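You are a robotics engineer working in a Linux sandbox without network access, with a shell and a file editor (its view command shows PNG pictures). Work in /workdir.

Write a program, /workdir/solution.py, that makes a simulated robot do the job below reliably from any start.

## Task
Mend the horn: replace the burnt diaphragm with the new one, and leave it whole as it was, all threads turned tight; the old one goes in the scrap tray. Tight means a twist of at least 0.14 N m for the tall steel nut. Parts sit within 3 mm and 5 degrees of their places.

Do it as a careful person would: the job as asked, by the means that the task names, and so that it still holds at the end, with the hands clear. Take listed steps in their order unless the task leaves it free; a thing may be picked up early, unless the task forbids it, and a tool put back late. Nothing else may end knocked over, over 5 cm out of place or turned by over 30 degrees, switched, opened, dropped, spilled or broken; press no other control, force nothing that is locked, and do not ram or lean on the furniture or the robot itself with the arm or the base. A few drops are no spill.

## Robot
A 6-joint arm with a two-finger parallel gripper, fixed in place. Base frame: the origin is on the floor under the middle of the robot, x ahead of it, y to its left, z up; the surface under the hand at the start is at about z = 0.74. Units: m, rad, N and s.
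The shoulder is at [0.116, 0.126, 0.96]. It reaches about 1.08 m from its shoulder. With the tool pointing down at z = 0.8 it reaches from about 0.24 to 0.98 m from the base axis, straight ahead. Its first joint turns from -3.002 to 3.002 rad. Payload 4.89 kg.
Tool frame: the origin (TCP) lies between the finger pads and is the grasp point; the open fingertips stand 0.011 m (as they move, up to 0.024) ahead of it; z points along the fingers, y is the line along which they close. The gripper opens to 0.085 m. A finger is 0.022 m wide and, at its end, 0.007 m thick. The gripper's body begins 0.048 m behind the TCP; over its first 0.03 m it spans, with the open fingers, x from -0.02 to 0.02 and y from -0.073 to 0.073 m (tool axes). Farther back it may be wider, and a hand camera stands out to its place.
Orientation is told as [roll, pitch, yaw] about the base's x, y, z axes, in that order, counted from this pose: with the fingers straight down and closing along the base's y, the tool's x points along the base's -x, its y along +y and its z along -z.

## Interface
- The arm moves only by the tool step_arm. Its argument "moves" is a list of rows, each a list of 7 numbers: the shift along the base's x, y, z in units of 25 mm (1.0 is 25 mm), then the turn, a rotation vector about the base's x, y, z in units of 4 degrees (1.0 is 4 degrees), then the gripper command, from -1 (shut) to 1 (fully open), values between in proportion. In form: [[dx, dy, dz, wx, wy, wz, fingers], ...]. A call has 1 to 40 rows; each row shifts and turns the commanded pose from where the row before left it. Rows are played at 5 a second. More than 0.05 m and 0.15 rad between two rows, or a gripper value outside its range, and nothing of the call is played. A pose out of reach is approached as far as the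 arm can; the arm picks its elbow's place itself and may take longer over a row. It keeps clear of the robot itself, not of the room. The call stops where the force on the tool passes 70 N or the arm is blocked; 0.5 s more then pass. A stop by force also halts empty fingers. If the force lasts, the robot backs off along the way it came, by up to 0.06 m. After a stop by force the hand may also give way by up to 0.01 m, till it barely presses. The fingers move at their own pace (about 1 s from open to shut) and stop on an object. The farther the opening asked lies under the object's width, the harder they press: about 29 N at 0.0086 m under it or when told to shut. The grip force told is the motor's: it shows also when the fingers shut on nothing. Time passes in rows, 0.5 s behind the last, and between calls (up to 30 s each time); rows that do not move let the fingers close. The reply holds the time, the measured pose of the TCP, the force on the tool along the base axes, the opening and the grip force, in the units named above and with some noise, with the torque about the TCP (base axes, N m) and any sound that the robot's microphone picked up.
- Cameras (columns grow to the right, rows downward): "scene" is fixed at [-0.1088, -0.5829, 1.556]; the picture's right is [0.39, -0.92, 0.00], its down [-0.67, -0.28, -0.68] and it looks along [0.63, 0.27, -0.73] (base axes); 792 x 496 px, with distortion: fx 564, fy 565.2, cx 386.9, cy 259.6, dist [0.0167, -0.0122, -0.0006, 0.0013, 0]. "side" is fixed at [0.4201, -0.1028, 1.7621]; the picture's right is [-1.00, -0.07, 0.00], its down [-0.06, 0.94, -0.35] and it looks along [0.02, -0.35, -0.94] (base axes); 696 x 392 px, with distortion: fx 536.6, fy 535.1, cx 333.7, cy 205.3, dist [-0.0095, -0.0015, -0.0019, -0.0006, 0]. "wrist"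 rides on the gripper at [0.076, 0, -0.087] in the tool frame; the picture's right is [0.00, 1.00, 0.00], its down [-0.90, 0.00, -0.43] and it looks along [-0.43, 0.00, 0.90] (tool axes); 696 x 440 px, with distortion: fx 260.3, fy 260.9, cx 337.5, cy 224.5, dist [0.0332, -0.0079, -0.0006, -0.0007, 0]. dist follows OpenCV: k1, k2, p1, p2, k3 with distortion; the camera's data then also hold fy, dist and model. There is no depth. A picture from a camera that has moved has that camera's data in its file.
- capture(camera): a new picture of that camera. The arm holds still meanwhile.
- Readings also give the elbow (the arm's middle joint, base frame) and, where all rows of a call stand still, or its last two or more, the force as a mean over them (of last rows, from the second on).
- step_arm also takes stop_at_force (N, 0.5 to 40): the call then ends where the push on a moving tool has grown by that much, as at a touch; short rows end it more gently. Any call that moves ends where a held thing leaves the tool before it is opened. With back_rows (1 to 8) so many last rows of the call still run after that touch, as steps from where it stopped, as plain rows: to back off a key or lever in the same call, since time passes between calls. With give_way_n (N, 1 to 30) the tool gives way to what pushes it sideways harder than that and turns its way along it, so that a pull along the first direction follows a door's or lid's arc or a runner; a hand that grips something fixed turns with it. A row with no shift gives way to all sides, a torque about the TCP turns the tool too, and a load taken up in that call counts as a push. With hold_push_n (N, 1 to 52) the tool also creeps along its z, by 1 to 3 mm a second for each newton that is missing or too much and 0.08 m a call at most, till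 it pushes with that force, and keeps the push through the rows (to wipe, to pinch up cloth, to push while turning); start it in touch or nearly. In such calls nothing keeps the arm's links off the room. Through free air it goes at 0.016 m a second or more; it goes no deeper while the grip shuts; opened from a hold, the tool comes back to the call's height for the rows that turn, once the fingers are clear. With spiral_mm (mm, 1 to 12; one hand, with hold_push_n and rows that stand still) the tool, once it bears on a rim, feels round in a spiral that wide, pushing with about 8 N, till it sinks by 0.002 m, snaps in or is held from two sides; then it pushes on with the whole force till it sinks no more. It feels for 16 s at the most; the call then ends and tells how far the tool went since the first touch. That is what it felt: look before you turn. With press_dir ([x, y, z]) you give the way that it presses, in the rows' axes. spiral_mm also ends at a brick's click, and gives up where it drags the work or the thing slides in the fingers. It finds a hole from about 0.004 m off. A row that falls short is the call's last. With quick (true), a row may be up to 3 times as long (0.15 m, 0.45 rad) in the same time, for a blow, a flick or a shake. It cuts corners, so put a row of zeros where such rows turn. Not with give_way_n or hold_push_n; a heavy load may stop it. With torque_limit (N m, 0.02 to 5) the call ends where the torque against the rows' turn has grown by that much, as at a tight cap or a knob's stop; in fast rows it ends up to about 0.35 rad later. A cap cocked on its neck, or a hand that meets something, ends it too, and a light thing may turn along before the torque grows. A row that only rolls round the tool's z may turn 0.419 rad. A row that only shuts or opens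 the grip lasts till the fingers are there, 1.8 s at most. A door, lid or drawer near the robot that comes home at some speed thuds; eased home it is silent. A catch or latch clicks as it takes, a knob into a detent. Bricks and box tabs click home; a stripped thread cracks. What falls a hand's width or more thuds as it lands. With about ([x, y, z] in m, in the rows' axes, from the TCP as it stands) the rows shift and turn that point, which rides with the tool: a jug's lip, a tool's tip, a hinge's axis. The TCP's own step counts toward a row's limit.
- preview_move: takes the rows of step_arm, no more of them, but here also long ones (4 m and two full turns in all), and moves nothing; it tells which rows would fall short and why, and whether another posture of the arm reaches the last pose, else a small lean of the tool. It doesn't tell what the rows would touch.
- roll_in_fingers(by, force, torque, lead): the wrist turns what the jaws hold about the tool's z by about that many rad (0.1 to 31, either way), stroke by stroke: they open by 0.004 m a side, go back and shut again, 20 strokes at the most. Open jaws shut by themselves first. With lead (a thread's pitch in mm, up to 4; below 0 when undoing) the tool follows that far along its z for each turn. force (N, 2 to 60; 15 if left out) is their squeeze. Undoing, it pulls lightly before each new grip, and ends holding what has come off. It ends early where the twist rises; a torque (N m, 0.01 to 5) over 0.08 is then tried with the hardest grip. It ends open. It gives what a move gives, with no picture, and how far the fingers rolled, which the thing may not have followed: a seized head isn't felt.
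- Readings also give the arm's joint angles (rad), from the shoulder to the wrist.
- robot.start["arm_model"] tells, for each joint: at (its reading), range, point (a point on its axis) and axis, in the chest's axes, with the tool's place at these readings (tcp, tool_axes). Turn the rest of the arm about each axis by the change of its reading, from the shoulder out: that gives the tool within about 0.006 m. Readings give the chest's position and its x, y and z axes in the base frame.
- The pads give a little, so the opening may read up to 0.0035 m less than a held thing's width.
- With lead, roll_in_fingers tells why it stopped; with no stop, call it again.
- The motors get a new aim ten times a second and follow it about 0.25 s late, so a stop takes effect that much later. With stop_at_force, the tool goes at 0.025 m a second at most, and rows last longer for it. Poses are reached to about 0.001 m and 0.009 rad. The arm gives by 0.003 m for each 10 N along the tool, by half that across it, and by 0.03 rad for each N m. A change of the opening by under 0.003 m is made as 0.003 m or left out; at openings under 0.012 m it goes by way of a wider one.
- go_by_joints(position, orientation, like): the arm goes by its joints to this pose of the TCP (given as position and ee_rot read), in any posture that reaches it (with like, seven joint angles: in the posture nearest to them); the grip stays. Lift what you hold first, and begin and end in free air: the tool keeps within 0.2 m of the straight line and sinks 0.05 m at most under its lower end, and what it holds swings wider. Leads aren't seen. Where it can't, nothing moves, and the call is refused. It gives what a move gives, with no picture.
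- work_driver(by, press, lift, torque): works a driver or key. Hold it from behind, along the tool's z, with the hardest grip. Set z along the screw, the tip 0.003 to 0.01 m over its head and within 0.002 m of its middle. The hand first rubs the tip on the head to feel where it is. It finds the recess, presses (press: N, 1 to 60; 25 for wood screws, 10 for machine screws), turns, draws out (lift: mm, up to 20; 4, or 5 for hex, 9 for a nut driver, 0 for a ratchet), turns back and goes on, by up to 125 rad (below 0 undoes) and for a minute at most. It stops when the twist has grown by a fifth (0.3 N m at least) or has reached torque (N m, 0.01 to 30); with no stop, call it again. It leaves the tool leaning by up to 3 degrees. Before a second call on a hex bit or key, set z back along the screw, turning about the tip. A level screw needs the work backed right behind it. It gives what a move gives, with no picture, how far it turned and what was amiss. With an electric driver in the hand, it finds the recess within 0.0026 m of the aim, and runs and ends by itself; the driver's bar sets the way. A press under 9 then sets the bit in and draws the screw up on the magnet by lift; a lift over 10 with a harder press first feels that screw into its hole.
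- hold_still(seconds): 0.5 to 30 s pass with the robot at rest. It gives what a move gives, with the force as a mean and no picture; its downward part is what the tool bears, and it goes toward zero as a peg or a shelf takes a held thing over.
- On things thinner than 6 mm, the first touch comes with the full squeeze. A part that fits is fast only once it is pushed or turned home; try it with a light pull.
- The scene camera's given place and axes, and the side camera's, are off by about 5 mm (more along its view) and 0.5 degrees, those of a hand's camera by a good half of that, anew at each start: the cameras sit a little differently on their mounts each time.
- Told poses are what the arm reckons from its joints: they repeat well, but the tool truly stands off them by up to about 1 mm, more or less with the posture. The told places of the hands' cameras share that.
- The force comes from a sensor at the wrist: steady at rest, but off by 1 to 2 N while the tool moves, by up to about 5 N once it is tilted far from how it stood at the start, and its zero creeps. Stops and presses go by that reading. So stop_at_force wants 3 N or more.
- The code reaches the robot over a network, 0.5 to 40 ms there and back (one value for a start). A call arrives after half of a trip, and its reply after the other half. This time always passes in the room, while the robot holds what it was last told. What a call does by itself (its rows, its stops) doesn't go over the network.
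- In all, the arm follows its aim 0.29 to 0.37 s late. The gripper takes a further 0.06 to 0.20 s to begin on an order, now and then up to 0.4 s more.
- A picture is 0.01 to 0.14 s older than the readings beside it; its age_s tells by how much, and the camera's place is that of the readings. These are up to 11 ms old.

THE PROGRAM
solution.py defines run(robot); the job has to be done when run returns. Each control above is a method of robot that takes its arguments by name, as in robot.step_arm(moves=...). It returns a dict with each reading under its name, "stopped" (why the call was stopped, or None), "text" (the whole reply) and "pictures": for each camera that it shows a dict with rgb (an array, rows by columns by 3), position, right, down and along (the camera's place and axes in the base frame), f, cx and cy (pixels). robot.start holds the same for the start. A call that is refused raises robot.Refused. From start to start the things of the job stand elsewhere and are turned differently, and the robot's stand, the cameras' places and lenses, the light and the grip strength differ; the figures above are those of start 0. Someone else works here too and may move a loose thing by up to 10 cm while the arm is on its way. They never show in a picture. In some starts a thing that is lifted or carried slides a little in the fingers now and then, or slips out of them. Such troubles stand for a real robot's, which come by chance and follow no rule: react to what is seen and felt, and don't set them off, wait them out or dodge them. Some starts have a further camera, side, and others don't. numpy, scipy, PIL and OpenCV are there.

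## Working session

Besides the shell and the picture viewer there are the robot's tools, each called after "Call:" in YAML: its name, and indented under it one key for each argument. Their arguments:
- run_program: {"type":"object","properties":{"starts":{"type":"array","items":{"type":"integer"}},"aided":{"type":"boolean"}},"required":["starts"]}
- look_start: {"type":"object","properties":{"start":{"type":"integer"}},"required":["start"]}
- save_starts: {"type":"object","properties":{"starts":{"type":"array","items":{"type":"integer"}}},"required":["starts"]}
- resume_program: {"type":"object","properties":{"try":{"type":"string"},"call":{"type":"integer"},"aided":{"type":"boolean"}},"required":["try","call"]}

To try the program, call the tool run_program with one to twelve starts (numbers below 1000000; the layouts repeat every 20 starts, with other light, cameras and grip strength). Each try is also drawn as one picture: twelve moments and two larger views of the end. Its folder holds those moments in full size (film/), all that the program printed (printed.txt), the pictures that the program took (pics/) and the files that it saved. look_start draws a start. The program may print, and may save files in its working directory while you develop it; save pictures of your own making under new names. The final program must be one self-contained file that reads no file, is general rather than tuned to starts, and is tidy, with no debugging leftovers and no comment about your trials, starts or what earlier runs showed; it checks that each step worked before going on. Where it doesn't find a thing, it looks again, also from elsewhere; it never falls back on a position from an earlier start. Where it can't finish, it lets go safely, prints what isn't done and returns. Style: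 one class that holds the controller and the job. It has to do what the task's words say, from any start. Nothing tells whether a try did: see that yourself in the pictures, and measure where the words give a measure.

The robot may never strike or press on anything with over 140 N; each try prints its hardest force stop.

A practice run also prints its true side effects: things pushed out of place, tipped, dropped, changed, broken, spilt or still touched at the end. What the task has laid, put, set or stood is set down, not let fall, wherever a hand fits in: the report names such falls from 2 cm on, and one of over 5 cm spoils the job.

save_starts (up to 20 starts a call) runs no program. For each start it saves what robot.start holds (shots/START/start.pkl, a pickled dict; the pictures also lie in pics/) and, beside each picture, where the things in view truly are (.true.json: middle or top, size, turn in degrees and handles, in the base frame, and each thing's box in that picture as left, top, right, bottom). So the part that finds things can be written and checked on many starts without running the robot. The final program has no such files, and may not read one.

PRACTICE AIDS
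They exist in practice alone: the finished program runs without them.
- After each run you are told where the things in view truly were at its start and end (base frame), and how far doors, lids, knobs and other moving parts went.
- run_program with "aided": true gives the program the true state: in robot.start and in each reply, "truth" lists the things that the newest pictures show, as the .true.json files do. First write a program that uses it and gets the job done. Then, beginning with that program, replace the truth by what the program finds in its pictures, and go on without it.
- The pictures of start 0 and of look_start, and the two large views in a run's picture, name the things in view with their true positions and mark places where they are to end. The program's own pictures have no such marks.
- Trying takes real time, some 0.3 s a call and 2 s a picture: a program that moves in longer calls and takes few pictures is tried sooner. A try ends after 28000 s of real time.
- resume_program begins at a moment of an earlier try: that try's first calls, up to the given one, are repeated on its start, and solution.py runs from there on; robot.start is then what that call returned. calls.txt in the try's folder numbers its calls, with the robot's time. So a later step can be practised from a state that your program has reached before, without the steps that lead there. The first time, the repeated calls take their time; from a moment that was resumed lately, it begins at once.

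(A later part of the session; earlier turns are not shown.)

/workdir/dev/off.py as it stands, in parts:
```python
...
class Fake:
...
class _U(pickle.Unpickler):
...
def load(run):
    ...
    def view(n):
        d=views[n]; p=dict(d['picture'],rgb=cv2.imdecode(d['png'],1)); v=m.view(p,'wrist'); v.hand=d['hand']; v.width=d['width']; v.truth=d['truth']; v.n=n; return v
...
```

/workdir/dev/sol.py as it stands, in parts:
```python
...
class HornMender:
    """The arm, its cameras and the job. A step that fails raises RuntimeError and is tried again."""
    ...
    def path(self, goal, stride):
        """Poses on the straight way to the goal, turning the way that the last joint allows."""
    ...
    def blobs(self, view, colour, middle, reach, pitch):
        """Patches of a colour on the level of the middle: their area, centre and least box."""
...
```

```bash
cd /workdir && sed -n 420,800p dev/sol.py
```

```text
        peaks = middle * ((middle >= left) & (middle > right) & (abs(steps[1:-1]) <= reach))
        best = (np.arange(len(pixels)), (peaks * np.exp(-0.5 * (steps[1:-1] / reach) ** 2)).argmax(1))
        bend = np.minimum(left[best] - 2 * middle[best] + right[best], -1e-6)
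        offset = steps[1:-1][best[1]] + np.clip(0.25 * (left[best] - right[best]) / bend, -0.5, 0.5)
        return pixels + offset[:, None] * normals, peaks[best]

    def fit(self, views, kind, guess, spread, others=(), reaches=(4, 2.5, 1.5, 1.5), axes=np.eye(3),
            calibrate=False):
        """Draws the kind's edges onto the pictures' edges; with calibrate, by the camera's mount too.

        Returns the pose, how well its edges and colours agree, and the share of them in sight.
        """
        spread = np.r_[spread, MOUNT * calibrate]
        free = np.flatnonzero(spread)
        change, mount = np.zeros(12), self.mount

        def placed(change):
            self.mount = mount @ nudged(np.eye(4), change[6:], np.eye(3))
            return nudged(guess, change[:6], axes)

        def misses(change):
            pose = placed(change)
            return np.concatenate([((self.project(view, apply(pose, points)) - found) * normals).sum(1)
                                   for view, points, found, normals, _ in matches])

        for reach in reaches:
            pose, matches = placed(change), []
            for view in views:
                edges = self.edges_in_sight(view, kind, pose, others)
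                if len(edges):
                    pixels, normals = self.outline(view, apply(pose, edges[:, :3]), edges[:, 3:6] @ pose[:3, :3].T)
                    found, strength = self.nearest_edges(view, pixels, normals, edges[:, 6], reach)
                    matches.append((view, edges[:, :3], found, normals, strength))
            if not matches:
                return Record(pose=pose, shape=0.0, colour=0.0, seen=0.0)
            strength = np.concatenate([match[4] for match in matches])
            miss = misses(change)
            slopes = np.array([misses(change + 1e-5 * np.eye(12)[k]) - miss for k in free]).T / 1e-5
            step, prior = np.zeros(len(free)), spread[free] ** -2
            for _ in range(5):
                weight = 4 * strength ** 2 / (strength ** 2 + 25) / (1 + (4 * (miss + slopes @ step) / reach) ** 2)
                step = -np.linalg.solve(slopes.T @ (slopes * weight[:, None]) + np.diag(prior),
                                        slopes.T @ (weight * miss) + prior * change[free])
            change[free] += step
        return self.judge(views, kind, placed(change), others)

    def judge(self, views, kind, pose, others):
        shapes, colours = [], []
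        for view in views:
            edges = self.edges_in_sight(view, kind, pose, others)
            if len(edges):
                pixels, normals = self.outline(view, apply(pose, edges[:, :3]), edges[:, 3:6] @ pose[:3, :3].T)
                shapes.extend(self.edge_score(view, pixels, normals, edges[:, 6]))
            for name, points in kind.paint.items():
                points = apply(pose, points[:, :3])
                points = points[self.in_sight(view, points, others)]
                if len(points):
                    colours.extend(self.sample(view.colours[name], self.project(view, points)))
        return Record(pose=pose, shape=np.mean(shapes or 0.0), colour=np.mean(colours or 1.0),
                      seen=len(shapes) / len(views) / len(kind.edges))

    @staticmethod
    def good(found):
        return found.shape > 0.45 and found.colour > 0.5 and found.seen > 0.12

    def blobs(self, view, colour, middle, reach, pitch):
        """Patches of a colour on the level of the middle: their area, centre and least box."""
        points = self.grid(middle, reach, pitch)
        mask = (self.sample(view.colours[colour], self.project(view, points)) > 0.5).astype(np.uint8)
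        mask = cv2.morphologyEx(mask, cv2.MORPH_CLOSE, np.ones((3, 3)))
        patches = []
        for contour in cv2.findContours(mask, cv2.RETR_EXTERNAL, cv2.CHAIN_APPROX_SIMPLE)[0]:
            (column, row), sides, _ = cv2.minAreaRect(contour)
            patches.append(Record(area=cv2.contourArea(contour) * pitch ** 2, sides=np.sort(sides) * pitch,
                                  centre=points[0, 0] + pitch * np.array([row, column, 0])))
        return patches

    # ---------------------------------------------------------------- finding the horn

    def over(self, point, height, back=0.0, yaw=None):
        """The hand's pose over a point; back moves it so that the camera comes over the point."""
        pose = frame(point[0], point[1], height)
        yaw = self.easy_yaw(pose) if yaw is None else yaw
        return pose @ frame(yaw=yaw) @ frame(x=back)

    def others(self, *left_out):
        """The things that may hide something: kind and pose."""
        things = [(part.kind, part.pose) for part in self.parts
                  if part.pose is not None and not part.lost and not any(part is other for other in left_out)]
        return things + [(HORN, self.horn)] * (self.horn is not None and not any(o is HORN for o in left_out))

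    def set_horn(self, pose):
        self.horn = pose
        for part in self.parts:
            if part.fitted:
                part.pose = pose @ part.seat

    def horn_shape(self):
        """The horn as one rigid thing with its nuts and cover, so far as they are on it."""
        if not self.cover.fitted:
            return HORN
        edges, solids = [HORN.edges[HORN.edges[:, 2] < 0]], list(HORN.solids)
        for part in (self.cover, *self.nuts):
            if part.fitted:
                edges.append(part.kind.edges + np.r_[part.seat[:3, 3], np.zeros(4)])
                x, y, z = part.seat[:3, 3]
                solids += [(x, y, radius, z + foot, z + top) for _, _, radius, foot, top in part.kind.solids]
        return Record(edges=np.vstack(edges), solids=solids, paint=COVER.paint)

    def fit_horn(self, views, guess, spread=LEVEL, **options):
        loose = [(part.kind, part.pose) for part in self.parts if not part.fitted and not part.lost]
        inner = [(part.kind, guess @ part.seat) for part in (self.ring, self.burnt, self.spare)
                 if part.fitted and not self.cover.fitted]
        return self.fit(views, self.horn_shape(), guess, spread, loose + inner, **options)

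    def blue_spots(self, views):
        """Places that look like the blue cover, the likeliest first."""
        spots = []
        for view in views:
            for patch in self.blobs(view, 'blue', np.array([0.5, 0, self.bench + PLATE + 0.015]), 0.9, 0.003):
                size = abs(np.log(patch.area / 0.0075 + 1e-6))
                if size < 1.2 and patch.sides[0] > 0.4 * patch.sides[1] and 0.3 < norm(patch.centre[:2]) < 1:
                    spots.append((size, patch.centre))
        votes = [size - sum(norm(spot - other) < 0.05 for _, other in spots) for size, spot in spots]
        return [spots[k][1] for k in np.argsort(votes)]

    def lookouts(self):
        """Pictures of the room: those of the start, then new ones from all around."""
        yield [self.view(picture, name) for name, picture in self.robot.start['pictures'].items()]
        for bearing in (0, 0.6, 1.2, -0.6, -1.2):
            self.travel(self.over((0.52 * np.cos(bearing), 0.52 * np.sin(bearing)), self.bench + 0.42))
            yield [self.look(), self.look('scene')]

    def closed_horn_at(self, spot):
        self.travel(self.over(spot, self.bench + 0.31))
        view = self.look()
        for near in sorted(self.blue_spots([view]), key=lambda near: norm(near - spot))[:1]:
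            level = frame(*near[:2], self.bench + PLATE)
            guess = self.best_of(view, self.horn_shape(), [
                frame(x, y) @ level @ frame(yaw=yaw) for x in np.linspace(-0.009, 0.009, 7)
                for y in np.linspace(-0.009, 0.009, 7) for yaw in np.arange(0, 2 * np.pi, 0.06)])
            found = self.fit_horn([view], guess, FREE * (1, 1, 1, 0, 0, 1), reaches=(6, 4, 2.5, 1.5))
            if self.good(found):
                return found.pose
        return None

    def survey(self):
        """Finds the horn, and corrects the hand camera's mount by views from all around it."""
        self.fingers(0.085)
        for views in self.lookouts():
            poses = (self.closed_horn_at(spot) for spot in self.blue_spots(views)[:4])
            horn = next((pose for pose in poses if pose is not None), None)
            if horn is not None:
                break
        else:
            raise RuntimeError('the horn is nowhere to be seen')
        self.move(self.over(horn[:3, 3], self.bench + 0.31))
        high = self.views_around()
        horn = self.fit_horn(high, horn, FREE * (1, 1, 1, 0, 0, 1), reaches=(6, 4, 2.5, 1.5)).pose

        self.fingers(0.012)
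        self.move(frame(*horn[:2, 3], horn[2, 3] + 0.085, heading(self.aim)))
        if not self.lower(0.04):
            raise RuntimeError("the fingertips did not meet the cover's knob")
        plate = self.hand[2, 3] - 0.024 - 0.038
        self.rise(0.012)
        if abs(plate - horn[2, 3]) > 0.012:
            raise RuntimeError("the fingertips met something else than the cover's knob")
        horn[2, 3] = plate
        self.fingers(0.085)
        self.mount = np.eye(4)
        found = self.fit_horn(high + self.views_around(), horn, reaches=(8, 6, 4, 3, 2, 1.5, 1.5), calibrate=True)
        if not self.good(found):
            raise RuntimeError('the views of the horn disagree')
        self.bench = plate - PLATE
        self.set_horn(found.pose)
        self.draw_floor_plan(high)

    def views_around(self):
        views = []
        for roll in (0, 2.1, -2.1)[::1 if abs(self.joints[-1]) < 1 else -1]:
            self.spin(self.joints[-1] - roll + 1e-3)
            self.play([self.aim] * 2)
            views.append(self.look())
        return views

    def check_horn(self):
        """Measures the horn anew from where the hand is; looks for it if it has been moved."""
        found = self.fit_horn([self.look()], self.horn)
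        if self.good(found) and apart(found.pose, self.horn) < 0.003:
            self.set_horn(found.pose)
            return
        self.refind_horn()
        raise RuntimeError('the horn was not where it had been')

    def refind_horn(self):
        for side in (0, 0.1, -0.1):
            self.travel(self.over(self.horn[:2, 3] + (0, side), self.bench + 0.3, 0.06))
            view, shape = self.look(), self.horn_shape()
            top = Record(edges=circle(0.052, 0), solids=[], paint={})
            for spot in self.peaks(view, top, self.horn, 0.14)[:3]:
                guess = self.best_of(view, shape, [spot @ frame(yaw=yaw) for yaw in np.arange(-3.14, 3.14, 0.02)])
                found = self.fit_horn([view], guess, reaches=(6, 4, 2.5, 1.5))
                if self.good(found):
                    self.set_horn(found.pose)
                    return
        raise RuntimeError('the horn is nowhere to be seen')

    # ---------------------------------------------------------------- the bench

    def bare(self, view, points):
        """Which points show bare wood, going by the colour that most of the bench has."""
        pixels = self.project(view, points)
        red, blue = self.sample(view.red, pixels), self.sample(view.blue, pixels)
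        return (abs(red - self.wood[0]) < 0.07) & (abs(blue - self.wood[1] + 0.04) < 0.13)

    def draw_floor_plan(self, views):
        """Maps the bare bench around the horn."""
        around = apply(self.horn, circle(0.14, -PLATE)[:, :3])
        self.wood = [np.median([self.sample(getattr(view, name), self.project(view, around)) for view in views])
                     for name in ('red', 'blue')]
        points = self.grid(np.r_[self.horn[:2, 3], self.bench], 0.45, 0.005).reshape(-1, 3)
        free = np.zeros(len(points), bool)
        for view in views:
            free |= self.in_sight(view, points) & self.bare(view, points[:, None])[:, 0]
        self.floor_plan = Record(points=points, free=free)

    def free_spot(self, part):
        """The place on the bare bench nearest the horn that leaves the hand room around the part."""
        points, side = self.floor_plan.points, round(len(self.floor_plan.points) ** 0.5)
        mask = cv2.medianBlur(self.floor_plan.free.reshape(side, side).astype(np.uint8), 3)
        room = cv2.distanceTransform(np.pad(mask, 1), cv2.DIST_L2, 5)[1:-1, 1:-1].ravel() * 0.005
        from_horn = norm(points[:, :2] - self.horn[:2, 3], axis=1)
        reach = norm(points[:, :2], axis=1)
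        fits = (room > part.kind.radius + 0.025) & (from_horn > 0.17) & (reach > 0.36) & (reach < 0.88)
        for other in self.parts:
            if other is not part and not other.fitted and not other.lost:
                gap = 0.035 if other.kind is part.kind is NUT else 0.05
                fits &= norm(points[:, :2] - other.pose[:2, 3], axis=1) > other.kind.radius + part.kind.radius + gap
        if not fits.any():
            raise RuntimeError(f'there is no room on the bench for {part.name}')
        cost = from_horn - 3 * np.minimum(room, 0.075 + part.kind.radius / 2) + 0.3 * reach
        return points[fits][np.argmin(cost[fits])]

    def find_tray(self):
        """The middle of the red tray's floor."""
        middle = self.horn[:3, 3] if self.tray is None else self.tray
        for point in self.places_around(middle, 0.25):
            self.travel(self.over(point, self.bench + (0.31 if self.tray is None else 0.22), 0.07))
            level = np.r_[point[:2], self.bench + 0.014]
            for patch in self.blobs(self.look(), 'red', level, 0.5, 0.002):
                if patch.area > 0.008 and abs(patch.sides - (0.11, 0.135)).max() < 0.025:
                    known = self.tray is not None and norm(patch.centre[:2] - point[:2]) < 0.05
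                    self.tray = np.r_[patch.centre[:2], self.bench + TRAY_FLOOR]
                    return self.tray if known else self.find_tray()
        raise RuntimeError('the scrap tray is nowhere to be seen')

    def places_around(self, middle, reach):
        """The middle, then places to either side of it and nearer the robot, to look from."""
        out = middle[:2] / norm(middle[:2])
        aside = np.array([-out[1], out[0]])
        places = [middle[:2] + reach * way for way in (0 * out, -aside - out / 3, aside - out / 3, -0.8 * out)]
        return [place * np.clip(norm(place), 0.36, 0.8) / norm(place) for place in places]

    # ---------------------------------------------------------------- finding parts

    def peaks(self, view, kind, around, reach):
        """Poses on the level of another at which the kind's round edges show best, the best first."""
        eye = self.camera(view)[:3, 3]
        pitch = max(0.001, 1.3 * (eye[2] - around[2, 3]) / view.focus[0], reach / 85)
        points = self.grid(around[:3, 3], reach, pitch)
        poses = np.tile(frame(yaw=heading(around)), (points.size // 3, 1, 1))
        poses[:, :3, 3] = points.reshape(-1, 3)
        edges = kind.edges[~self.behind(kind.edges[:, :3], np.array([0, 0, 9.0]), kind.solids, -0.00015)]
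        centred = abs((edges[:, :2] * edges[:, 3:5]).sum(1)) < 1e-6
        edges = edges[centred & (edges[:, 2] >= np.median(edges[:, 2]) - 0.001)]
        shape, colour = self.rate(view, kind.paint, poses, edges[::len(edges) // 48 + 1])
        score = (shape * (0.5 + colour)).reshape(points.shape[:2])
        best = np.flatnonzero(score == maximum_filter(score, 9))
        return list(poses[best[np.argsort(-score.ravel()[best])[:12]]])

    def measure(self, views, part, guess, spread=LEVEL, **options):
        """The fit of the part near the guess."""
        if not part.kind.turns:
            spread = spread * (1, 1, 1, 1, 1, 0)
        on_horn = guess[2, 3] > self.horn[2, 3] - 0.01
        others = [(kind, pose) for kind, pose in self.others(part)
                  if apart(pose, guess) > kind.solids[0][2] or pose[2, 3] > guess[2, 3] + 0.004]
        others = [thing for thing in others if not (on_horn and thing[0] is HORN)]
        found = self.fit(views, part.kind, guess, spread, others, **options)
        if part.kind.turns and found.shape > 0.35:
            yaws = np.linspace(-np.pi, np.pi, 209) / part.kind.turns
            turned = self.best_of(views[0], part.kind, [found.pose @ frame(yaw=yaw) for yaw in yaws])
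            again = self.fit(views, part.kind, turned, spread, others, reaches=(2.5, 1.5, 1.5))
            found = max(found, again, key=lambda one: one.shape)
        return found

    def spot_part(self, views, part, around, reach):
        """The part's pose in pictures of a wide patch, or None."""
        yaw = 0 if part.pose is None else heading(part.pose)
        patches = [(frame(*around[:2], self.bench + level + part.kind.sole, yaw), reach) for level in (0, CARTON)]
        if part.pose is not None:
            patches += [(self.horn @ frame(z=level), 0.06) for level in (0, 0.008, 0.016, 0.024, 0.038)]
        taken = [other.pose for other in self.parts if other is not part and other.kind is part.kind and not other.lost]
        fits = [self.measure(views, part, guess, FREE, reaches=(4, 2.5, 1.5, 1.5))
                for level, reach in patches for guess in self.peaks(views[0], part.kind, level, reach)[:3]]
        fits = [found for found in fits if self.good(found) and found.shape > 0.55 and found.seen > 0.35
                and all(norm((found.pose - other)[:3, 3]) > part.kind.radius for other in taken)]
        return max(fits, key=lambda found: found.shape).pose if fits else None

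    def two_views(self, point, height):
        views = []
        for side in (-0.035, 0.035):
            self.travel(self.over(point, height, 0.05) @ frame(y=side))
            views.append(self.look())
        return views

    def search(self, part):
        """Looks for a part that is not where it was thought to be, from several places."""
        part.lost = True
        middle = (self.horn if part.pose is None else part.pose)[:3, 3]
        self.fingers(0.085)
        for point in self.places_around(middle, 0.2):
            pose = self.spot_part(self.two_views(point, self.bench + 0.3), part, point, 0.28)
            if pose is not None:
                part.pose, part.lost = pose, False
                self.locate(part)
                return
        raise RuntimeError(f'{part.name} is nowhere to be seen')

    def locate(self, part):
        """Measures from close by how a part lies whose height is not known."""
        views = self.two_views(part.pose[:3, 3], part.pose[2, 3] + 0.09)
        found = self.measure(views, part, part.pose, FREE, reaches=(8, 5, 2.5, 1.5, 1.5))
        if not self.good(found):
            part.lost = True
            raise RuntimeError(f'{part.name} could not be made out from close by')
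        part.pose = found.pose
        if tilt(found.pose) < 0.05:
            part.pose = frame(*found.pose[:3, 3], heading(found.pose))

    # ---------------------------------------------------------------- handling parts

    def clearance(self, hand, part):
        """The least gap between the open hand at that pose and the other things."""
        gap = part.kind.opening / 2
        balls = np.array([(-0.076, 0, 0.087, 0.03)] + [
            (0, side * y, z, radius) for side in (-1, 1)
            for y, z, radius in ((gap + 0.002, -0.012, 0.011), (gap + 0.008, 0.012, 0.015), (0.052, 0.052, 0.026))])
        things = [(other.kind.solids, other.pose) for other in self.parts
                  if other is not part and not other.lost and not (other.fitted and part.fitted)]
        gaps = [1.0]
        for solids, pose in things + [(HORN_BULK, self.horn)] * (not part.fitted):
            x, y, z = apply(inv(pose) @ hand, balls[:, :3]).T
            for cx, cy, radius, foot, top in solids:
                out = np.maximum(np.hypot(x - cx, y - cy) - radius, 0)
                gaps.append((np.hypot(out, z - np.clip(z, foot, top)) - balls[:, 3]).min())
        return min(gaps)

    def grasp_pose(self, part):
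        """The hand's pose for the part: clear of other things, and easy for the wrist."""
        pose = part.pose
        if part.kind is DIAPHRAGM:
            yaws = [0, np.pi]
        elif part.kind is RING and self.on_horn(part):
            yaws = heading(self.horn) - heading(pose) + np.array([0, np.pi])
        else:
            yaws = np.arange(0, 2 * np.pi, np.pi / (1.5 if part.kind is COVER else 12))

        def cost(yaw):
            hand = pose @ frame(z=part.kind.grasp, yaw=yaw)
            rolls = [self.roll(hand)] + [self.roll(self.horn @ frame(yaw=yaw))] * (part is self.spare)
            roll = np.abs(rolls).max()
            return roll + 9 * (roll > ROLL) - 300 * min(self.clearance(hand, part), 0.012)
        return pose @ frame(z=part.kind.grasp, yaw=min(yaws, key=cost))

    def on_horn(self, part):
        return part.pose[2, 3] > self.horn[2, 3] - 0.01

    def approach(self, part):
        """Brings the open fingers around the part, going by a last close look."""
```

```bash
cd /workdir && sed -n 800,1200p dev/sol.py; cat dev/dbg.py; cat dev/off.py; cat dev/lg.sh; cat dev/mk.sh; cat dev/base.py
```

```text
        """Brings the open fingers around the part, going by a last close look."""
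        for _ in range(4):
            if part.lost:
                self.search(part)
            self.travel(frame(z=0.03) @ self.grasp_pose(part))
            self.fingers(max(part.kind.opening, 0.06))
            found = self.measure([self.look()], part, part.pose, reaches=(8, 5, 2.5, 1.5, 1.5))
            if self.good(found):
                moved, part.pose = apart(found.pose, part.pose), found.pose
                if moved < 0.004:
                    break
            elif part.fitted:
                self.refind_horn()
            else:
                part.lost = True
        else:
            raise RuntimeError(f'{part.name} could not be made out from close by')
        self.opening = part.kind.opening
        self.move(frame(z=0.02) @ self.grasp_pose(part))
        if self.lower(0.02, 4, 0.004):
            self.rise(0.03)
            raise RuntimeError(f'the fingers met something on their way to {part.name}')

    def close_on(self, part):
        self.fingers(part.kind.squeeze)
        if not self.gripping(part):
            self.fingers(part.kind.opening)
            self.rise(0.03)
            raise RuntimeError(f'the fingers did not close on {part.name}')

    def take_up(self, part):
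        """Lifts the part that the fingers have closed on."""
        self.in_hand = inv(self.hand) @ part.pose
        self.in_hand[1, 3] = 0
        self.held, part.fitted = part, False
        self.play(self.path(frame(z=0.006) @ self.aim, 0.001))
        self.rise(0.014, 0.005)
        self.inspect()

    def pick(self, part):
        if self.held is not part:
            self.approach(part)
            self.close_on(part)
            self.take_up(part)

    def inspect(self):
        """Measures how the held part lies in the fingers.

        One camera hardly tells depth, so the part keeps its height in the hand unless it is seen to have slid.
        """
        part, view = self.held, self.look()
        kind = part.kind
        if kind is RING:
            squash = np.r_[1, min(self.width / 0.056, 1), 1]
            kind = Record(edges=kind.edges * np.r_[squash, squash, 1], solids=[(0, 0, 0.024, 0, 0.01)],
                          paint={name: points[:, :3] * squash for name, points in kind.paint.items()})
        guess, axes = self.hand @ self.in_hand, self.hand[:3, :3]
        free = np.array([1, 1, 1, 1, 1, part.kind.turns > 0])
        found = self.fit([view], kind, guess, STEADY * free, axes=axes)
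        if found.shape < 0.6 or apart(found.pose, guess) > 0.001:
            guess = self.best_of(view, kind, [
                nudged(guess, np.array([x, 0, z, 0, pitch, 0]), axes) for x in np.linspace(-0.006, 0.006, 9)
                for z in np.linspace(-0.01, 0.01, 15) for pitch in np.linspace(-0.24, 0.24, 9)])
            found = self.fit([view], kind, guess, SLID * free, axes=axes)
        if not self.good(found):
            raise RuntimeError(f'{part.name} is not in the fingers as it should be')
        part.pose = found.pose
        self.in_hand = inv(self.hand) @ found.pose

    def hand_for(self, pose):
        """The hand's pose that brings the held part to that pose."""
        return pose @ inv(self.in_hand)

    def let_go(self):
        part, self.held = self.held, None
        self.fingers(part.kind.opening)
        self.rise(0.03)

    def set_down(self, point):
        """Stands the held part on the level surface at the point, and sees that it stays there."""
        part = self.held
        yaw = self.easy_yaw(frame(*point)) + heading(self.in_hand)
        pose = frame(*point[:2], point[2] + part.kind.sole, yaw)
        self.travel(frame(z=0.018) @ self.hand_for(pose))
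        self.inspect()
        self.move(frame(z=0.005) @ self.hand_for(pose))
        if not self.lower(0.012):
            raise RuntimeError(f'{part.name} met nothing to stand on')
        pose[:2, 3] = part.pose[:2, 3]
        self.let_go()
        self.fingers(max(part.kind.opening, 0.06))
        found = self.measure([self.look()], part, pose)
        part.pose, part.lost = (found.pose, False) if self.good(found) else (pose, True)
        if part.lost:
            raise RuntimeError(f'{part.name} does not stand where it was set down')

    def park(self):
        """Sets the held part down on a spot of the bench that is seen to be bare."""
        part = self.held
        for _ in range(6):
            spot = self.free_spot(part)
            self.travel(self.over(spot, self.bench + CRUISE, 0.04))
            view, points = self.look(), self.floor_plan.points
            near = np.flatnonzero(norm(points - spot, axis=1) < 0.12)
            near = near[self.in_sight(view, points[near], self.others())]
            self.floor_plan.free[near] = self.bare(view, points[near][:, None])[:, 0]
            under = norm(points - spot, axis=1) < part.kind.radius + 0.02
            if self.floor_plan.free[under].mean() > 0.97:
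                return self.set_down(spot)
        raise RuntimeError(f'there is no room on the bench for {part.name}')

    def bring_to_seat(self, part):
        """Carries the held part over its seat, measuring the horn and the part on the way."""
        yaw = heading(self.in_hand)
        if part.kind.turns:
            yaw = 2 * np.pi / part.kind.turns * round(yaw * part.kind.turns / 2 / np.pi)
        seat = part.seat @ frame(yaw=yaw)
        self.travel(self.over(self.horn[:3, 3], self.bench + CRUISE, 0.04, heading(self.hand_for(self.horn @ seat))))
        self.check_horn()
        self.travel(frame(z=part.kind.catch + 0.02) @ self.hand_for(self.horn @ seat))
        self.inspect()
        return self.horn @ seat

    def feel_in(self, part, seat, enough):
        """Lowers the held part onto its pins or studs, trying around, till it is that near its seat."""
        around = [(0, 0)] + [(radius * np.cos(a), radius * np.sin(a)) for radius, count in ((0.0008, 6), (0.0016, 10))
                             for a in np.arange(count) * 2 * np.pi / count]
        for x, y in around:
            self.settle(self.hand_for(frame(x, y, part.kind.catch + 0.003) @ seat), part.kind.grasp)
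            self.lower(part.kind.catch + 0.007)
            if part is self.cover and enough < part.pose[2, 3] - seat[2, 3] < part.kind.catch - 0.002:
                self.play([self.aim] * 3, hold_push_n=12, spiral_mm=2)
            if part.pose[2, 3] - seat[2, 3] < enough:
                return
            self.rise(seat[2, 3] + part.kind.catch + 0.005 - part.pose[2, 3])
            self.inspect()
        raise RuntimeError(f'{part.name} does not go into its place')

    # ---------------------------------------------------------------- threads

    def on_thread(self):
        """Tells by a light pull whether the gripped nut is on its thread. If not, it stays lifted."""
        aim, height = self.aim, self.hand[2, 3]
        self.rise(0.003, 0.0015)
        if self.hand[2, 3] - height > 0.002:
            return False
        self.move(aim)
        return True

    def regrip(self, roll):
        """Lets go of a nut on its thread, turns the last joint to that angle and grips again."""
        self.fingers(NUT.opening)
        self.spin(self.joints[-1] - roll + 1e-3)
        self.fingers(0)

    def unscrew(self, nut):
        self.approach(nut)
        self.close_on(nut)
        for stroke in range(12):
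            self.regrip(ROLL)
            stopped, _ = self.spin(2 * ROLL, climb=PITCH * ROLL / np.pi)
            if stopped:
                raise RuntimeError(stopped)
            height = self.hand[2, 3]
            if stroke > 1 and not self.on_thread():
                nut.pose = self.hand @ frame(z=(self.horn @ nut.seat)[2, 3] + THREAD - height)
                return self.take_up(nut)
        raise RuntimeError(f'{nut.name} does not come off')

    def start_thread(self, nut):
        """Sets the held nut on its stud and gives it a first turn."""
        start = frame(z=THREAD) @ self.bring_to_seat(nut)
        start = start @ frame(yaw=self.roll(self.hand_for(start)) + ROLL)
        self.feel_in(nut, start, 0.002)
        self.move(frame(z=-0.0007) @ self.aim)
        self.spin(self.joints[-1] - ROLL, 0.3, -PITCH * ROLL / np.pi)
        if not self.on_thread():
            self.rise(0.015)
            raise RuntimeError(f'{nut.name} has not caught its thread')
        self.held, nut.fitted = None, True
        nut.pose = self.horn @ nut.seat
        self.fingers(NUT.opening)
        self.move(frame(*nut.pose[:2, 3], nut.pose[2, 3] + THREAD + NUT.grasp, heading(self.aim)))

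    def draw_tight(self, nut):
        """Turns the nut between the open fingers down its thread till it is tight."""
        lowest = (self.horn @ nut.seat)[2, 3] + NUT.grasp
        for _ in range(12):
            self.regrip(-ROLL)
            drop = np.clip(self.aim[2, 3] - lowest, 0, PITCH * ROLL / np.pi)
            stopped, _ = self.spin(self.joints[-1] - ROLL, 0.3, -drop, torque_limit=0.08)
            if stopped and self.takes_twist():
                return
        raise RuntimeError(f'{nut.name} does not draw tight')

    def takes_twist(self):
        """Turns the nut on in small steps. Tells whether it bore the full twist.

        A weak grip rides over the nut's corners before that; then it must have borne nearly as much twice.
        """
        self.fingers(NUT.opening)
        self.spin(self.joints[-1] + 1.0)
        unloaded = [self.twist for _ in range(3) if not self.play([self.aim])]
        self.fingers(0)
        twists = []
        while len(twists) < 20 and max(twists, default=0) < TIGHT:
            self.spin(-0.06, 0.03)
            twists.append(self.twist - np.mean(unloaded))
        self.fingers(NUT.opening)
        return max(twists) >= TIGHT or sorted(twists)[-2] >= 0.8 * TIGHT

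    # ---------------------------------------------------------------- the job

    def take_off(self, part):
        if part.fitted and part.kind is NUT:
            self.unscrew(part)
        else:
            self.pick(part)
        self.park()

    def scrap(self):
        self.pick(self.burnt)
        self.set_down(self.find_tray())

    def put_on(self, part):
        self.pick(part)
        seat = self.bring_to_seat(part)
        self.feel_in(part, seat, {id(COVER): 0.001, id(RING): 0.005}.get(id(part.kind), 0.0025))
        self.let_go()
        self.fingers(0.085)
        found = self.measure([self.look()], part, seat)
        if not self.good(found) or apart(found.pose, seat) > 0.002:
            part.lost = True
            raise RuntimeError(f'{part.name} is not seen in its place')
        part.pose, part.fitted = self.horn @ part.seat, True

    def screw_on(self, nut):
        if nut.fitted:
            self.approach(nut)
        else:
            self.pick(nut)
            self.start_thread(nut)
        self.draw_tight(nut)
        self.rise(0.03)

    def check_tight(self, nut):
        self.approach(nut)
        if not self.takes_twist():
            self.draw_tight(nut)
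        self.rise(0.03)

    def attempt(self, step):
        """Runs a step till it works. Returns None, or what stood in its way last."""
        for _ in range(6):
            try:
                step()
                return None
            except (RuntimeError, self.robot.Refused) as trouble:
                reason = str(trouble)
                print('Trying again:', reason)
        return reason

    def run(self):
        steps = [('finding the horn', self.survey), ('finding the new diaphragm', partial(self.search, self.spare))]
        steps += [(f'taking off {part.name}', partial(self.take_off, part))
                  for part in (*self.nuts, self.cover, self.ring)]
        steps += [('scrapping the burnt diaphragm', self.scrap)]
        steps += [(f'putting on {part.name}', partial(self.put_on, part))
                  for part in (self.spare, self.ring, self.cover)]
        steps += [(f'screwing on {nut.name}', partial(self.screw_on, nut)) for nut in self.nuts]
        steps += [(f'checking {nut.name}', partial(self.check_tight, nut)) for nut in self.nuts]
        for number, (_, step) in enumerate(steps):
            reason = self.attempt(step)
            if reason:
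                print(f'Stopped: {reason}. Not done:', ', '.join(name for name, _ in steps[number:]))
                if self.held:
                    self.attempt(self.park)
                break
        else:
            print('The horn is mended.')
        self.attempt(lambda: self.rise(max(self.bench + 0.31 - self.aim[2, 3], 0), 0.025))


def run(robot):
    HornMender(robot).run()


# ------------------------------------------------------------------ DEV ONLY
import pickle, inspect as _insp, traceback
np.set_printoptions(linewidth=200, suppress=True, precision=2)
_LOG = open('log.txt', 'w')
def log(*a): print(*a, file=_LOG); _LOG.flush()
def _stack(n=2, m=7): return '<'.join(f.function for f in _insp.stack()[n:m] if f.function not in ('attempt', 'run', '<module>', 'wrapper'))
_NAMES = {id(NUT): 'steel nut', id(COVER): 'cover', id(RING): 'damping', id(DIAPHRAGM): 'diaphragm'}
_VIEWS = {}
class Proxy:
    def __init__(s, r): s.r = r; s.start = r.start; s.Refused = r.Refused; s.n = 0; s.t = 0; s.truth = r.start.get('truth', [])
    def step_arm(s, **k):
        o = s.r.step_arm(**k); s.n += 1; s.t = o['time_s']
        extra = [l for l in o['text'].split('\n') if l.split(':')[0] not in ('time_s','position','ee_rot','force','wrist_torque','grip_width','grip_force','elbow','chest position','chest axes','joint angles','mean force',"joints allow a turn about the tool's z of")]
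        log(s.n, s.t, _stack(3, 7), len(k['moves']), 'p', o['position'], 'r', o['ee_rot'], 'q', o['joint angles'][-1], 'F', o['force'], 'Tz', o['wrist_torque'][2], 'w', o['grip_width'], o['grip_force'], *(['!!', extra] if extra else []))
        return o
    def capture(s, camera):
        o = s.r.capture(camera=camera); s.n += 1; s.truth = o.get('truth', [])
        log(s.n, s.t, 'CAPTURE', _stack(3, 7), '; '.join('%s %s y%s t%s' % (t['name'].split()[0] + t['name'].split()[-1][:3], t['centre'], t.get('yaw'), t.get('tilt')) for t in s.truth if 'centre' in t and 'leaflet' not in t['name'])[:600])
        return o
class Dev(HornMender):
    def view(s, picture, camera):
        v = super().view(picture, camera); v.n = s.robot.n; v.truth = s.robot.truth
        if camera == 'wrist': _VIEWS[v.n] = dict(picture={k: x for k, x in picture.items() if k != 'rgb'}, png=cv2.imencode('.png', picture['rgb'])[1], hand=v.hand, width=v.width, truth=v.truth)
        return v
    def fit(s, views, kind, guess, spread, others=(), **k):
        m0 = s.mount
        f = super().fit(views, kind, guess, spread, others, **k)
        name = _NAMES.get(id(kind)) or ('damping' if len(kind.edges) == len(RING.edges) else 'horn body')
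        up = {'steel nut': .0165, 'cover': .019, 'damping': .005, 'diaphragm': .006, 'horn body': -.046}[name]
        c = apply(f.pose, np.array([0, 0, up])); T = [t for t in views[-1].truth if name in t['name'] and 'centre' in t]
        err = ''
        if T:
            t = min(T, key=lambda t: norm(c - t['centre'])); err = 'ERR %s yaw %.1f tilt %s' % ((c - t['centre']) * 1000, np.degrees(wrap(heading(f.pose) - np.radians(t['yaw'] + 90))), t['tilt'])
        d = inv(guess) @ f.pose
        if 'spot_part' not in _stack(2, 5) or f.shape > 0.5: log('   FIT', name, _stack(2, 5), 'GOOD' if s.good(f) else 'BAD', 'shape %.2f col %.2f seen %.2f' % (f.shape, f.colour, f.seen), 'd', d[:3, 3] * 1000, np.degrees(Rotation.from_matrix(d[:3, :3]).as_rotvec()), 'tilt %.1f' % np.degrees(tilt(f.pose)), err)
        s.fits.append(dict(n=[v.n for v in views], views=[(v.hand, v.width) for v in views], truth=views[-1].truth, name=name, kind=kind, guess=guess, spread=spread, others=list(others), k=k, mount=m0, mount1=s.mount, found=f, stack=_stack(2, 6)))
        return f
    def inspect(s):
        before = s.in_hand.copy(); part = s.held
        try: super().inspect()
        finally:
            name = _NAMES[id(part.kind)]; up = {'steel nut': .0165, 'cover': .019, 'damping': .005, 'diaphragm': .006}[name]
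            T = [t for t in s.robot.truth if name in t['name'] and 'centre' in t]
            if T:
                t = min(T, key=lambda t: norm(s.hand[:3, 3] - t['centre'])); c = apply(inv(s.hand), np.array(t['centre']))
                log('   INHAND', name, 'true', c * 1000, 'yaw %.0f tilt %s' % (np.degrees(wrap(np.radians(t['yaw'] + 90) - heading(s.hand))), t['tilt']), 'before', apply(before, np.array([0, 0, up])) * 1000, 'after', apply(s.in_hand, np.array([0, 0, up])) * 1000, 'yaw %.1f tilt %.1f' % (np.degrees(heading(s.in_hand)), np.degrees(tilt(s.in_hand))))
    def attempt(s, step):
        log('=====', getattr(step, 'func', step).__name__, [a.name for a in getattr(step, 'args', [])])
        def logged():
            try: step()
            except Exception as e:
                log('TROUBLE', repr(e)); raise
        r = super().attempt(logged)
        s.states.append((s.robot.n, {k: v for k, v in pickle.loads(pickle.dumps({k: v for k, v in vars(s).items() if k not in ('robot', 'fits', 'states')})).items()}))
        return r
def run(robot):
    d = Dev(Proxy(robot)); d.fits = []; d.states = []
    try: d.run()
    except Exception: traceback.print_exc(); log(traceback.format_exc())
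    pickle.dump((d.fits, d.states, _VIEWS), open('fits.pkl', 'wb'))
import sys,pickle,json,glob,time,re; sys.path.insert(0,'dev')
from sol import *
import sol
np.set_printoptions(linewidth=200,suppress=True,precision=2)
class Fake:
    Refused=KeyError
    def __init__(s,n): s.start=pickle.load(open(f'shots/{n%20}/start.pkl','rb'))
def mender(n):
    m=HornMender(Fake(n)); v=m.view(m.robot.start['pictures']['wrist'],'wrist'); m.cam=inv(m.hand)@v.told; return m
def vload(m,f,w=.085):
    o=pickle.load(open(f,'rb')); v=m.view(o['pictures']['wrist'],'wrist'); v.hand=v.told@inv(m.cam); v.width=w; v.truth=o.get('truth'); return v
def overlay(m,v,kind,pose,others=(),size=480):
    e=m.edges_in_sight(v,kind,pose,others); al=m.project(v,apply(pose,kind.edges[:,:3])); uv=m.project(v,apply(pose,e[:,:3]))
    c=(al.min(0)+al.max(0))/2; h=(al.max(0)-al.min(0)).max()/2*1.25+6; k=size/2/h
    M=np.array([[k,0,size/2-k*c[0]],[0,k,size/2-k*c[1]]]); im=cv2.warpAffine((v.rgb[...,::-1]/255)**.65*255,M,(size,size),flags=cv2.INTER_CUBIC).clip(0,255).astype(np.uint8)
    for a in uv: cv2.circle(im,tuple(int(z*16) for z in M@np.r_[a,1]),20,(0,255,0),-1,16,4)
    return im
def sheet(ims,f='dev/a.png',cols=4):
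    ims=list(ims)
    while len(ims)%cols: ims.append(ims[0]*0)
    cv2.imwrite(f,np.vstack([np.hstack(ims[i:i+cols]) for i in range(0,len(ims),cols)]))
class _U(pickle.Unpickler):
    def find_class(s,mod,name):
        return getattr(sol,name) if name in ('HornMender',) else super().find_class(mod,name)
def load(run):
    fits,states,views=_U(open(f'runs/{run}/fits.pkl','rb')).load()
    m=HornMender(Fake(int(run.split('start')[1])))
    def view(n):
        d=views[n]; p=dict(d['picture'],rgb=cv2.imdecode(d['png'],1)); v=m.view(p,'wrist'); v.hand=d['hand']; v.width=d['width']; v.truth=d['truth']; v.n=n; return v
    def state(n):
        st=[s for k,s in states if k<=n][-1]
        for k in ('mount','bench','horn','wood','floor_plan','tray'): setattr(m,k,st[k])
        for a,b in zip(m.parts,st['parts']): a.pose,a.fitted,a.lost=b.pose,b.fitted,b.lost
    return m,fits,view,state,views
#!/bin/sh
# lg.sh run from to [keep]: compact log between two call numbers
python - "$@" <<'PY'
import sys,re
run,a,b=sys.argv[1],int(sys.argv[2]),int(sys.argv[3]); keep=sys.argv[4].split(',') if len(sys.argv)>4 else []
n=0
for l in open(f'/workdir/runs/{run}/log.txt'):
    l=l.rstrip(); m=re.match(r'(\d+) ',l)
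    if m: n=int(m[1])
    if not a<=n<=b: continue
    if 'CAPTURE' in l:
        head=l.split(' ')[:4]; ts=l.split(' ',4)[4].split('; ') if len(l.split(' '))>4 else []
        l=' '.join(head)+' '+'; '.join(t for t in ts if any(k in t for k in keep))
    l=re.sub(r'<(logged|take_off|<genexpr>)','',l); l=re.sub(r"; the commanded pose[^'\"]*(row's line[^\"]*)?",'',l); l=l.replace('the force on the tool changed by as much as was asked','touch').replace(', ',' ')
    print(l[:240])
PY
#!/bin/sh
cd /workdir; cat dev/sol.py dev/dbg.py > solution.py
import numpy as np, cv2, pickle, json, time
from scipy.spatial.transform import Rotation as Rot
R0=np.diag([-1.,1.,-1.])
def rot_of(rpy): return Rot.from_euler('xyz',rpy).as_matrix()@R0
def down(yaw,pitch=0.): return Rot.from_euler('z',yaw).as_matrix()@Rot.from_euler('y',pitch).as_matrix()@R0
class B:
    def __init__(s,robot):
        s.r=robot; s.last=robot.start; s.p=np.array(robot.start['position']); s.R=rot_of(robot.start['ee_rot']); s.g=1. ; s.n=0
    def note(s,o,tag=''):
        s.last=o
        print(tag,'t',o['time_s'],'p',o['position'],'r',o['ee_rot'],'F',o['force'],'T',o['wrist_torque'],'w',o['grip_width'],'gf',o['grip_force'],'stop',o['stopped'])
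        extra=[l for l in o['text'].split('\n') if l.split(':')[0] not in ('time_s','position','ee_rot','force','wrist_torque','grip_width','grip_force','elbow','chest position','chest axes')]
        print('     ',extra, list(o.get('pictures',{})))
        return o
    def sync(s):
        s.p=np.array(s.last['position']); s.R=rot_of(s.last['ee_rot'])
    def move(s,p=None,R=None,g=None,step=0.04,astep=0.14,tail=0,**kw):
        p=s.p if p is None else np.array(p,float); R=s.R if R is None else R
        if g is not None: s.g=g
        d=p-s.p; w=Rot.from_matrix(R@s.R.T).as_rotvec()
        n=max(1,int(np.ceil(max(np.linalg.norm(d)/step,np.linalg.norm(w)/astep))))
        row=list(d/n/0.025)+list(w/n/np.radians(4))+[s.g]
        rows=[[float(x) for x in row]]*n+[[0]*6+[float(s.g)]]*tail
        while rows:
            o=s.r.step_arm(moves=rows[:40],**kw); rows=rows[40:]
            s.note(o,'move')
            if o['stopped']: s.sync(); return o
        s.p=p; s.R=R
        return o
    def grip(s,w):
        return s.move(g=float(np.clip(w/0.085*2-1,-1,1)))
    def cap(s,name=None,cam='wrist'):
        o=s.r.capture(camera=cam); s.last=o
        if name:
            pickle.dump(o,open(name+'.pkl','wb'))
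        return o['pictures'][cam]
    def tr(s,*names):
        for t in s.last.get('truth',[]):
            if any(n in t['name'] for n in names): print('   TRUE',t['name'],t.get('centre'),t.get('size'),t.get('yaw'),t.get('tilt'),t.get('foot_top_z'))
    def yaw(s): return np.arctan2(-s.R[1,0],-s.R[0,0])
    def turn(s,yaw,p=None):
        # turn by way of the wrist's middle
        cur=s.yaw(); 
        n=max(1,int(np.ceil(abs(yaw-cur)/2.)))
        p0=s.p.copy(); p=p0 if p is None else np.array(p)
        for k in range(1,n+1): o=s.move(p0+(p-p0)*k/n,down(cur+(yaw-cur)*k/n))
        return o
    def fine(s,p,R,n=4,tol=0.0002):
        p=np.array(p,float)
        for k in range(n):
            m=np.array(s.last['position']); Rm=rot_of(s.last['ee_rot'])
            w=Rot.from_matrix(R@Rm.T).as_rotvec()
            if np.linalg.norm(p-m)<tol and np.linalg.norm(w)<0.003: break
            s.move(s.p+(p-m),Rot.from_rotvec(w).as_matrix()@s.R)
    def settle(s,p,R,rise=0.005):
        p=np.array(p,float)
        r=np.array([p[0]-0.06,p[1],0.]); r/=np.linalg.norm(r); t=np.cross([0,0,1.],r)
        dp=np.array([0,0,rise])+0.0015*t; dw=0.012*r+np.array([0,0,-0.012])
        def at(k): return p+k*dp, Rot.from_rotvec(k*dw).as_matrix()@R
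        s.move(*at(2)); s.move(*at(1))
        e=np.array(s.last['position'])-s.p; ew=Rot.from_matrix(rot_of(s.last['ee_rot'])@s.R.T).as_rotvec()
        s.move(p-e,Rot.from_rotvec(-ew).as_matrix()@R)
        print('SETTLED',np.round((np.array(s.last['position'])-p)*1000,2),np.round(Rot.from_matrix(rot_of(s.last['ee_rot'])@R.T).as_rotvec(),4))
    def spin(s,a,dz=0,rate=0.41,**kw):
        n=max(1,int(np.ceil(abs(a)/rate)))
        z=s.R[:,2]
        row=[0,0,dz/n/0.025]+list(-z*a/n/np.radians(4))+[s.g]
        o=s.note(s.r.step_arm(moves=[[float(x) for x in row]]*n,**kw),'spin')
        if o['stopped'] or 'hold_push_n' in kw: s.sync()
        else: s.p=s.p+[0,0,dz]; s.R=Rot.from_rotvec(-z*a).as_matrix()@s.R
        return o
```

```bash
cd /workdir && cat > dev/t5.py <<'EOF'
import sys; sys.path.insert(0,'dev')
from off import *
for n in range(20):
    m=HornMender(Fake(n)); out=[]
    for name,p in m.robot.start['pictures'].items():
        T=json.load(open(glob.glob(f'shots/{n}/pics/*{name}.true.json')[0]))
        T=T if isinstance(T,list) else T.get('things',T)
        t=[x for x in T if 'tray' in x['name']]
        v=m.view(p,name)
        P=[b for b in m.blobs(v,'red',np.array([0.5,0,0.754]),0.9,0.003) if b.area>0.003]
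        c=np.array(t[0]['centre']) if t else None
        out.append(f"{name}{'' if t else '(-)'}: "+' | '.join('%.4f %s %s'%(b.area,(b.sides*1000).round(),((b.centre-c)[:2]*1000).round() if t else b.centre[:2]) for b in P))
    print(n,'   '.join(out))
EOF
python dev/t5.py; ls runs | tail -20
```

```text
010_start2
010_start9
011_start9
012_start9
013_start0
013_start1
013_start2
013_start9
014_start0
015_start0
015_start1
015_start2
015_start9
016_start9
017_start0
017_start2
017_start3
017_start4
017_start5
017_start9Traceback (most recent call last):
  File "/workdir/dev/t5.py", line 11, in <module>
    c=np.array(t[0]['centre']) if t else None
               ~~~~^^^^^^^^^^
KeyError: 'centre'
```

```bash
cd /workdir && cat shots/0/pics/*scene.true.json | python -c "
import json,sys
T=json.load(sys.stdin)
for t in T: print(t)
"
```

```text
time_s
things
```

```bash
cd /workdir && cat shots/0/pics/*scene.true.json | python -c "
import json,sys
T=json.load(sys.stdin)['things']
for t in T: print(t)
"
```

```text
{'name': 'new diaphragm', 'centre': [0.412, -0.386, 0.773], 'size': [0.056, 0.06, 0.018], 'yaw': -135.0, 'tilt': 0, 'foot_top_z': [0.764, 0.782], 'box': [379, 325, 415, 355]}
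{'name': 'blue rear cover', 'centre': [0.597, -0.3, 0.864], 'size': [0.102, 0.102, 0.038], 'yaw': -135.0, 'tilt': 0, 'foot_top_z': [0.845, 0.883], 'box': [364, 204, 420, 244]}
{'name': 'tall steel nut', 'centre': [0.626, -0.33, 0.866], 'size': [0.02, 0.02, 0.033], 'yaw': -135.0, 'tilt': 0, 'foot_top_z': [0.85, 0.883], 'box': [408, 200, 419, 219]}
{'name': 'tall steel nut', 'centre': [0.608, -0.259, 0.866], 'size': [0.02, 0.02, 0.033], 'yaw': -135.0, 'tilt': 0, 'foot_top_z': [0.85, 0.883], 'box': [369, 196, 379, 215]}
{'name': 'tall steel nut', 'centre': [0.556, -0.311, 0.866], 'size': [0.02, 0.02, 0.033], 'yaw': -135.0, 'tilt': 0, 'foot_top_z': [0.85, 0.883], 'box': [384, 221, 395, 240]}
{'name': 'scrap tray', 'top': [0.273, -0.462, 0.744], 'size': [0.124, 0.099], 'yaw': -116.0}
{'name': 'horn body', 'centre': [0.597, -0.3, 0.799], 'size': [0.17, 0.17, 0.118], 'yaw': -135.0, 'tilt': 0, 'foot_top_z': [0.74, 0.858], 'box': [337, 221, 449, 307]}
```

```bash
cd /workdir && sed -i "s/t\[0\]\['centre'\]/t[0]['top']/" dev/t5.py && python dev/t5.py
```

```text
0 scene: 0.0033 [48. 90.] [ 671. -144.] | 0.0142 [111. 136.] [-3.  2.]   wrist:    side: 0.0136 [107. 134.] [ 4. -1.]
1 scene: 0.0060 [ 62. 129.] [ 626. -178.] | 0.0070 [ 71. 142.] [ -15. -799.] | 0.0154 [115. 148.] [-1.  8.]   wrist: 0.0147 [113. 139.] [4. 3.]   side: 0.0138 [108. 136.] [-7. -2.]
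2 scene: 0.0148 [111. 142.] [ 5. -3.]   wrist: 0.0146 [110. 141.] [0. 3.]   side: 0.0136 [108. 133.] [-2.  4.]
3 scene: 0.0139 [110. 135.] [2. 4.]   wrist: 0.0116 [106. 149.] [1. 7.]   side: 0.0033 [57. 84.] [   7. -798.] | 0.0143 [112. 135.] [ 3. -3.]
4 scene: 0.0138 [110. 135.] [-11.   1.]   wrist: 0.0157 [111. 151.] [-4. -3.]   side: 0.0134 [108. 132.] [-5.  3.]
5 scene: 0.0155 [112. 144.] [ 2. -9.]   wrist: 0.0149 [108. 140.] [-1.  3.]   side: 0.0140 [108. 132.] [3. 2.]
6 scene: 0.0032 [47. 89.] [493. -35.] | 0.0150 [109. 147.] [ 7. -1.]   wrist: 0.0136 [112. 131.] [-2.  0.]   side: 0.0136 [108. 134.] [3. 2.]
7 scene: 0.0034 [ 53. 107.] [581. 331.] | 0.0146 [108. 144.] [-8. -9.]   wrist: 0.0146 [108. 144.] [3. 3.]   side: 0.0135 [107. 133.] [7. 3.]
8 scene: 0.0148 [114. 140.] [-2.  6.]   wrist: 0.0144 [111. 138.] [-2. -1.]   side: 0.0140 [108. 135.] [0. 3.]
9 scene: 0.0040 [63. 87.] [  56. -790.] | 0.0153 [115. 147.] [-15.   7.]   wrist: 0.0139 [108. 138.] [3. 4.]   side: 0.0140 [111. 135.] [-4. -3.]
10 scene: 0.0147 [108. 142.] [-8.  0.]   wrist: 0.0145 [112. 132.] [ 4. -8.]   side: 0.0128 [110. 132.] [ 6. -5.]
11 scene: 0.0049 [ 59. 108.] [ 486. -110.] | 0.0153 [117. 141.] [-0.  4.] | 0.0063 [ 68. 124.] [-118. -825.]   wrist: 0.0142 [111. 132.] [-4. -3.]   side: 
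12 scene: 0.0139 [110. 132.] [-12.   0.]   wrist:    side: 0.0143 [110. 137.] [-4.  2.]
13 scene: 0.0147 [113. 141.] [-2. -1.]   wrist: 0.0082 [ 80. 137.] [575. -49.] | 0.0146 [113. 139.] [ 3. -6.]   side: 0.0136 [109. 134.] [ 3. -7.]
14 scene: 0.0155 [106. 153.] [ 2. -7.]   wrist:    side: 0.0136 [106. 134.] [-3.  2.]
15 scene: 0.0159 [128. 139.] [14. -5.]   wrist: 0.0106 [ 95. 149.] [478. 100.] | 0.0145 [112. 137.] [-3.  2.]   side: 0.0141 [112. 136.] [4. 5.] | 0.0031 [51. 84.] [-133. -888.]
16 scene: 0.0148 [111. 142.] [-9.  9.]   wrist: 0.0150 [114. 141.] [ 2. -0.]   side: 0.0140 [111. 133.] [-3. -3.]
17 scene: 0.0044 [ 51. 117.] [641. 205.] | 0.0157 [116. 148.] [ 3. -5.]   wrist: 0.0100 [ 93. 144.] [588. -17.] | 0.0147 [111. 141.] [-2. -7.]   side: 0.0123 [108. 131.] [7. 1.]
18 scene: 0.0034 [57. 84.] [ 468. -337.] | 0.0144 [112. 138.] [2. 1.]   wrist: 0.0144 [112. 136.] [ 4. -2.]   side: 0.0076 [ 86. 110.] [15. 14.]
19 scene: 0.0049 [66. 99.] [ 385. -314.] | 0.0157 [121. 142.] [12.  0.]   wrist: 0.0147 [117. 138.] [-5.  2.]   side: 0.0135 [108. 129.] [1. 2.]
```

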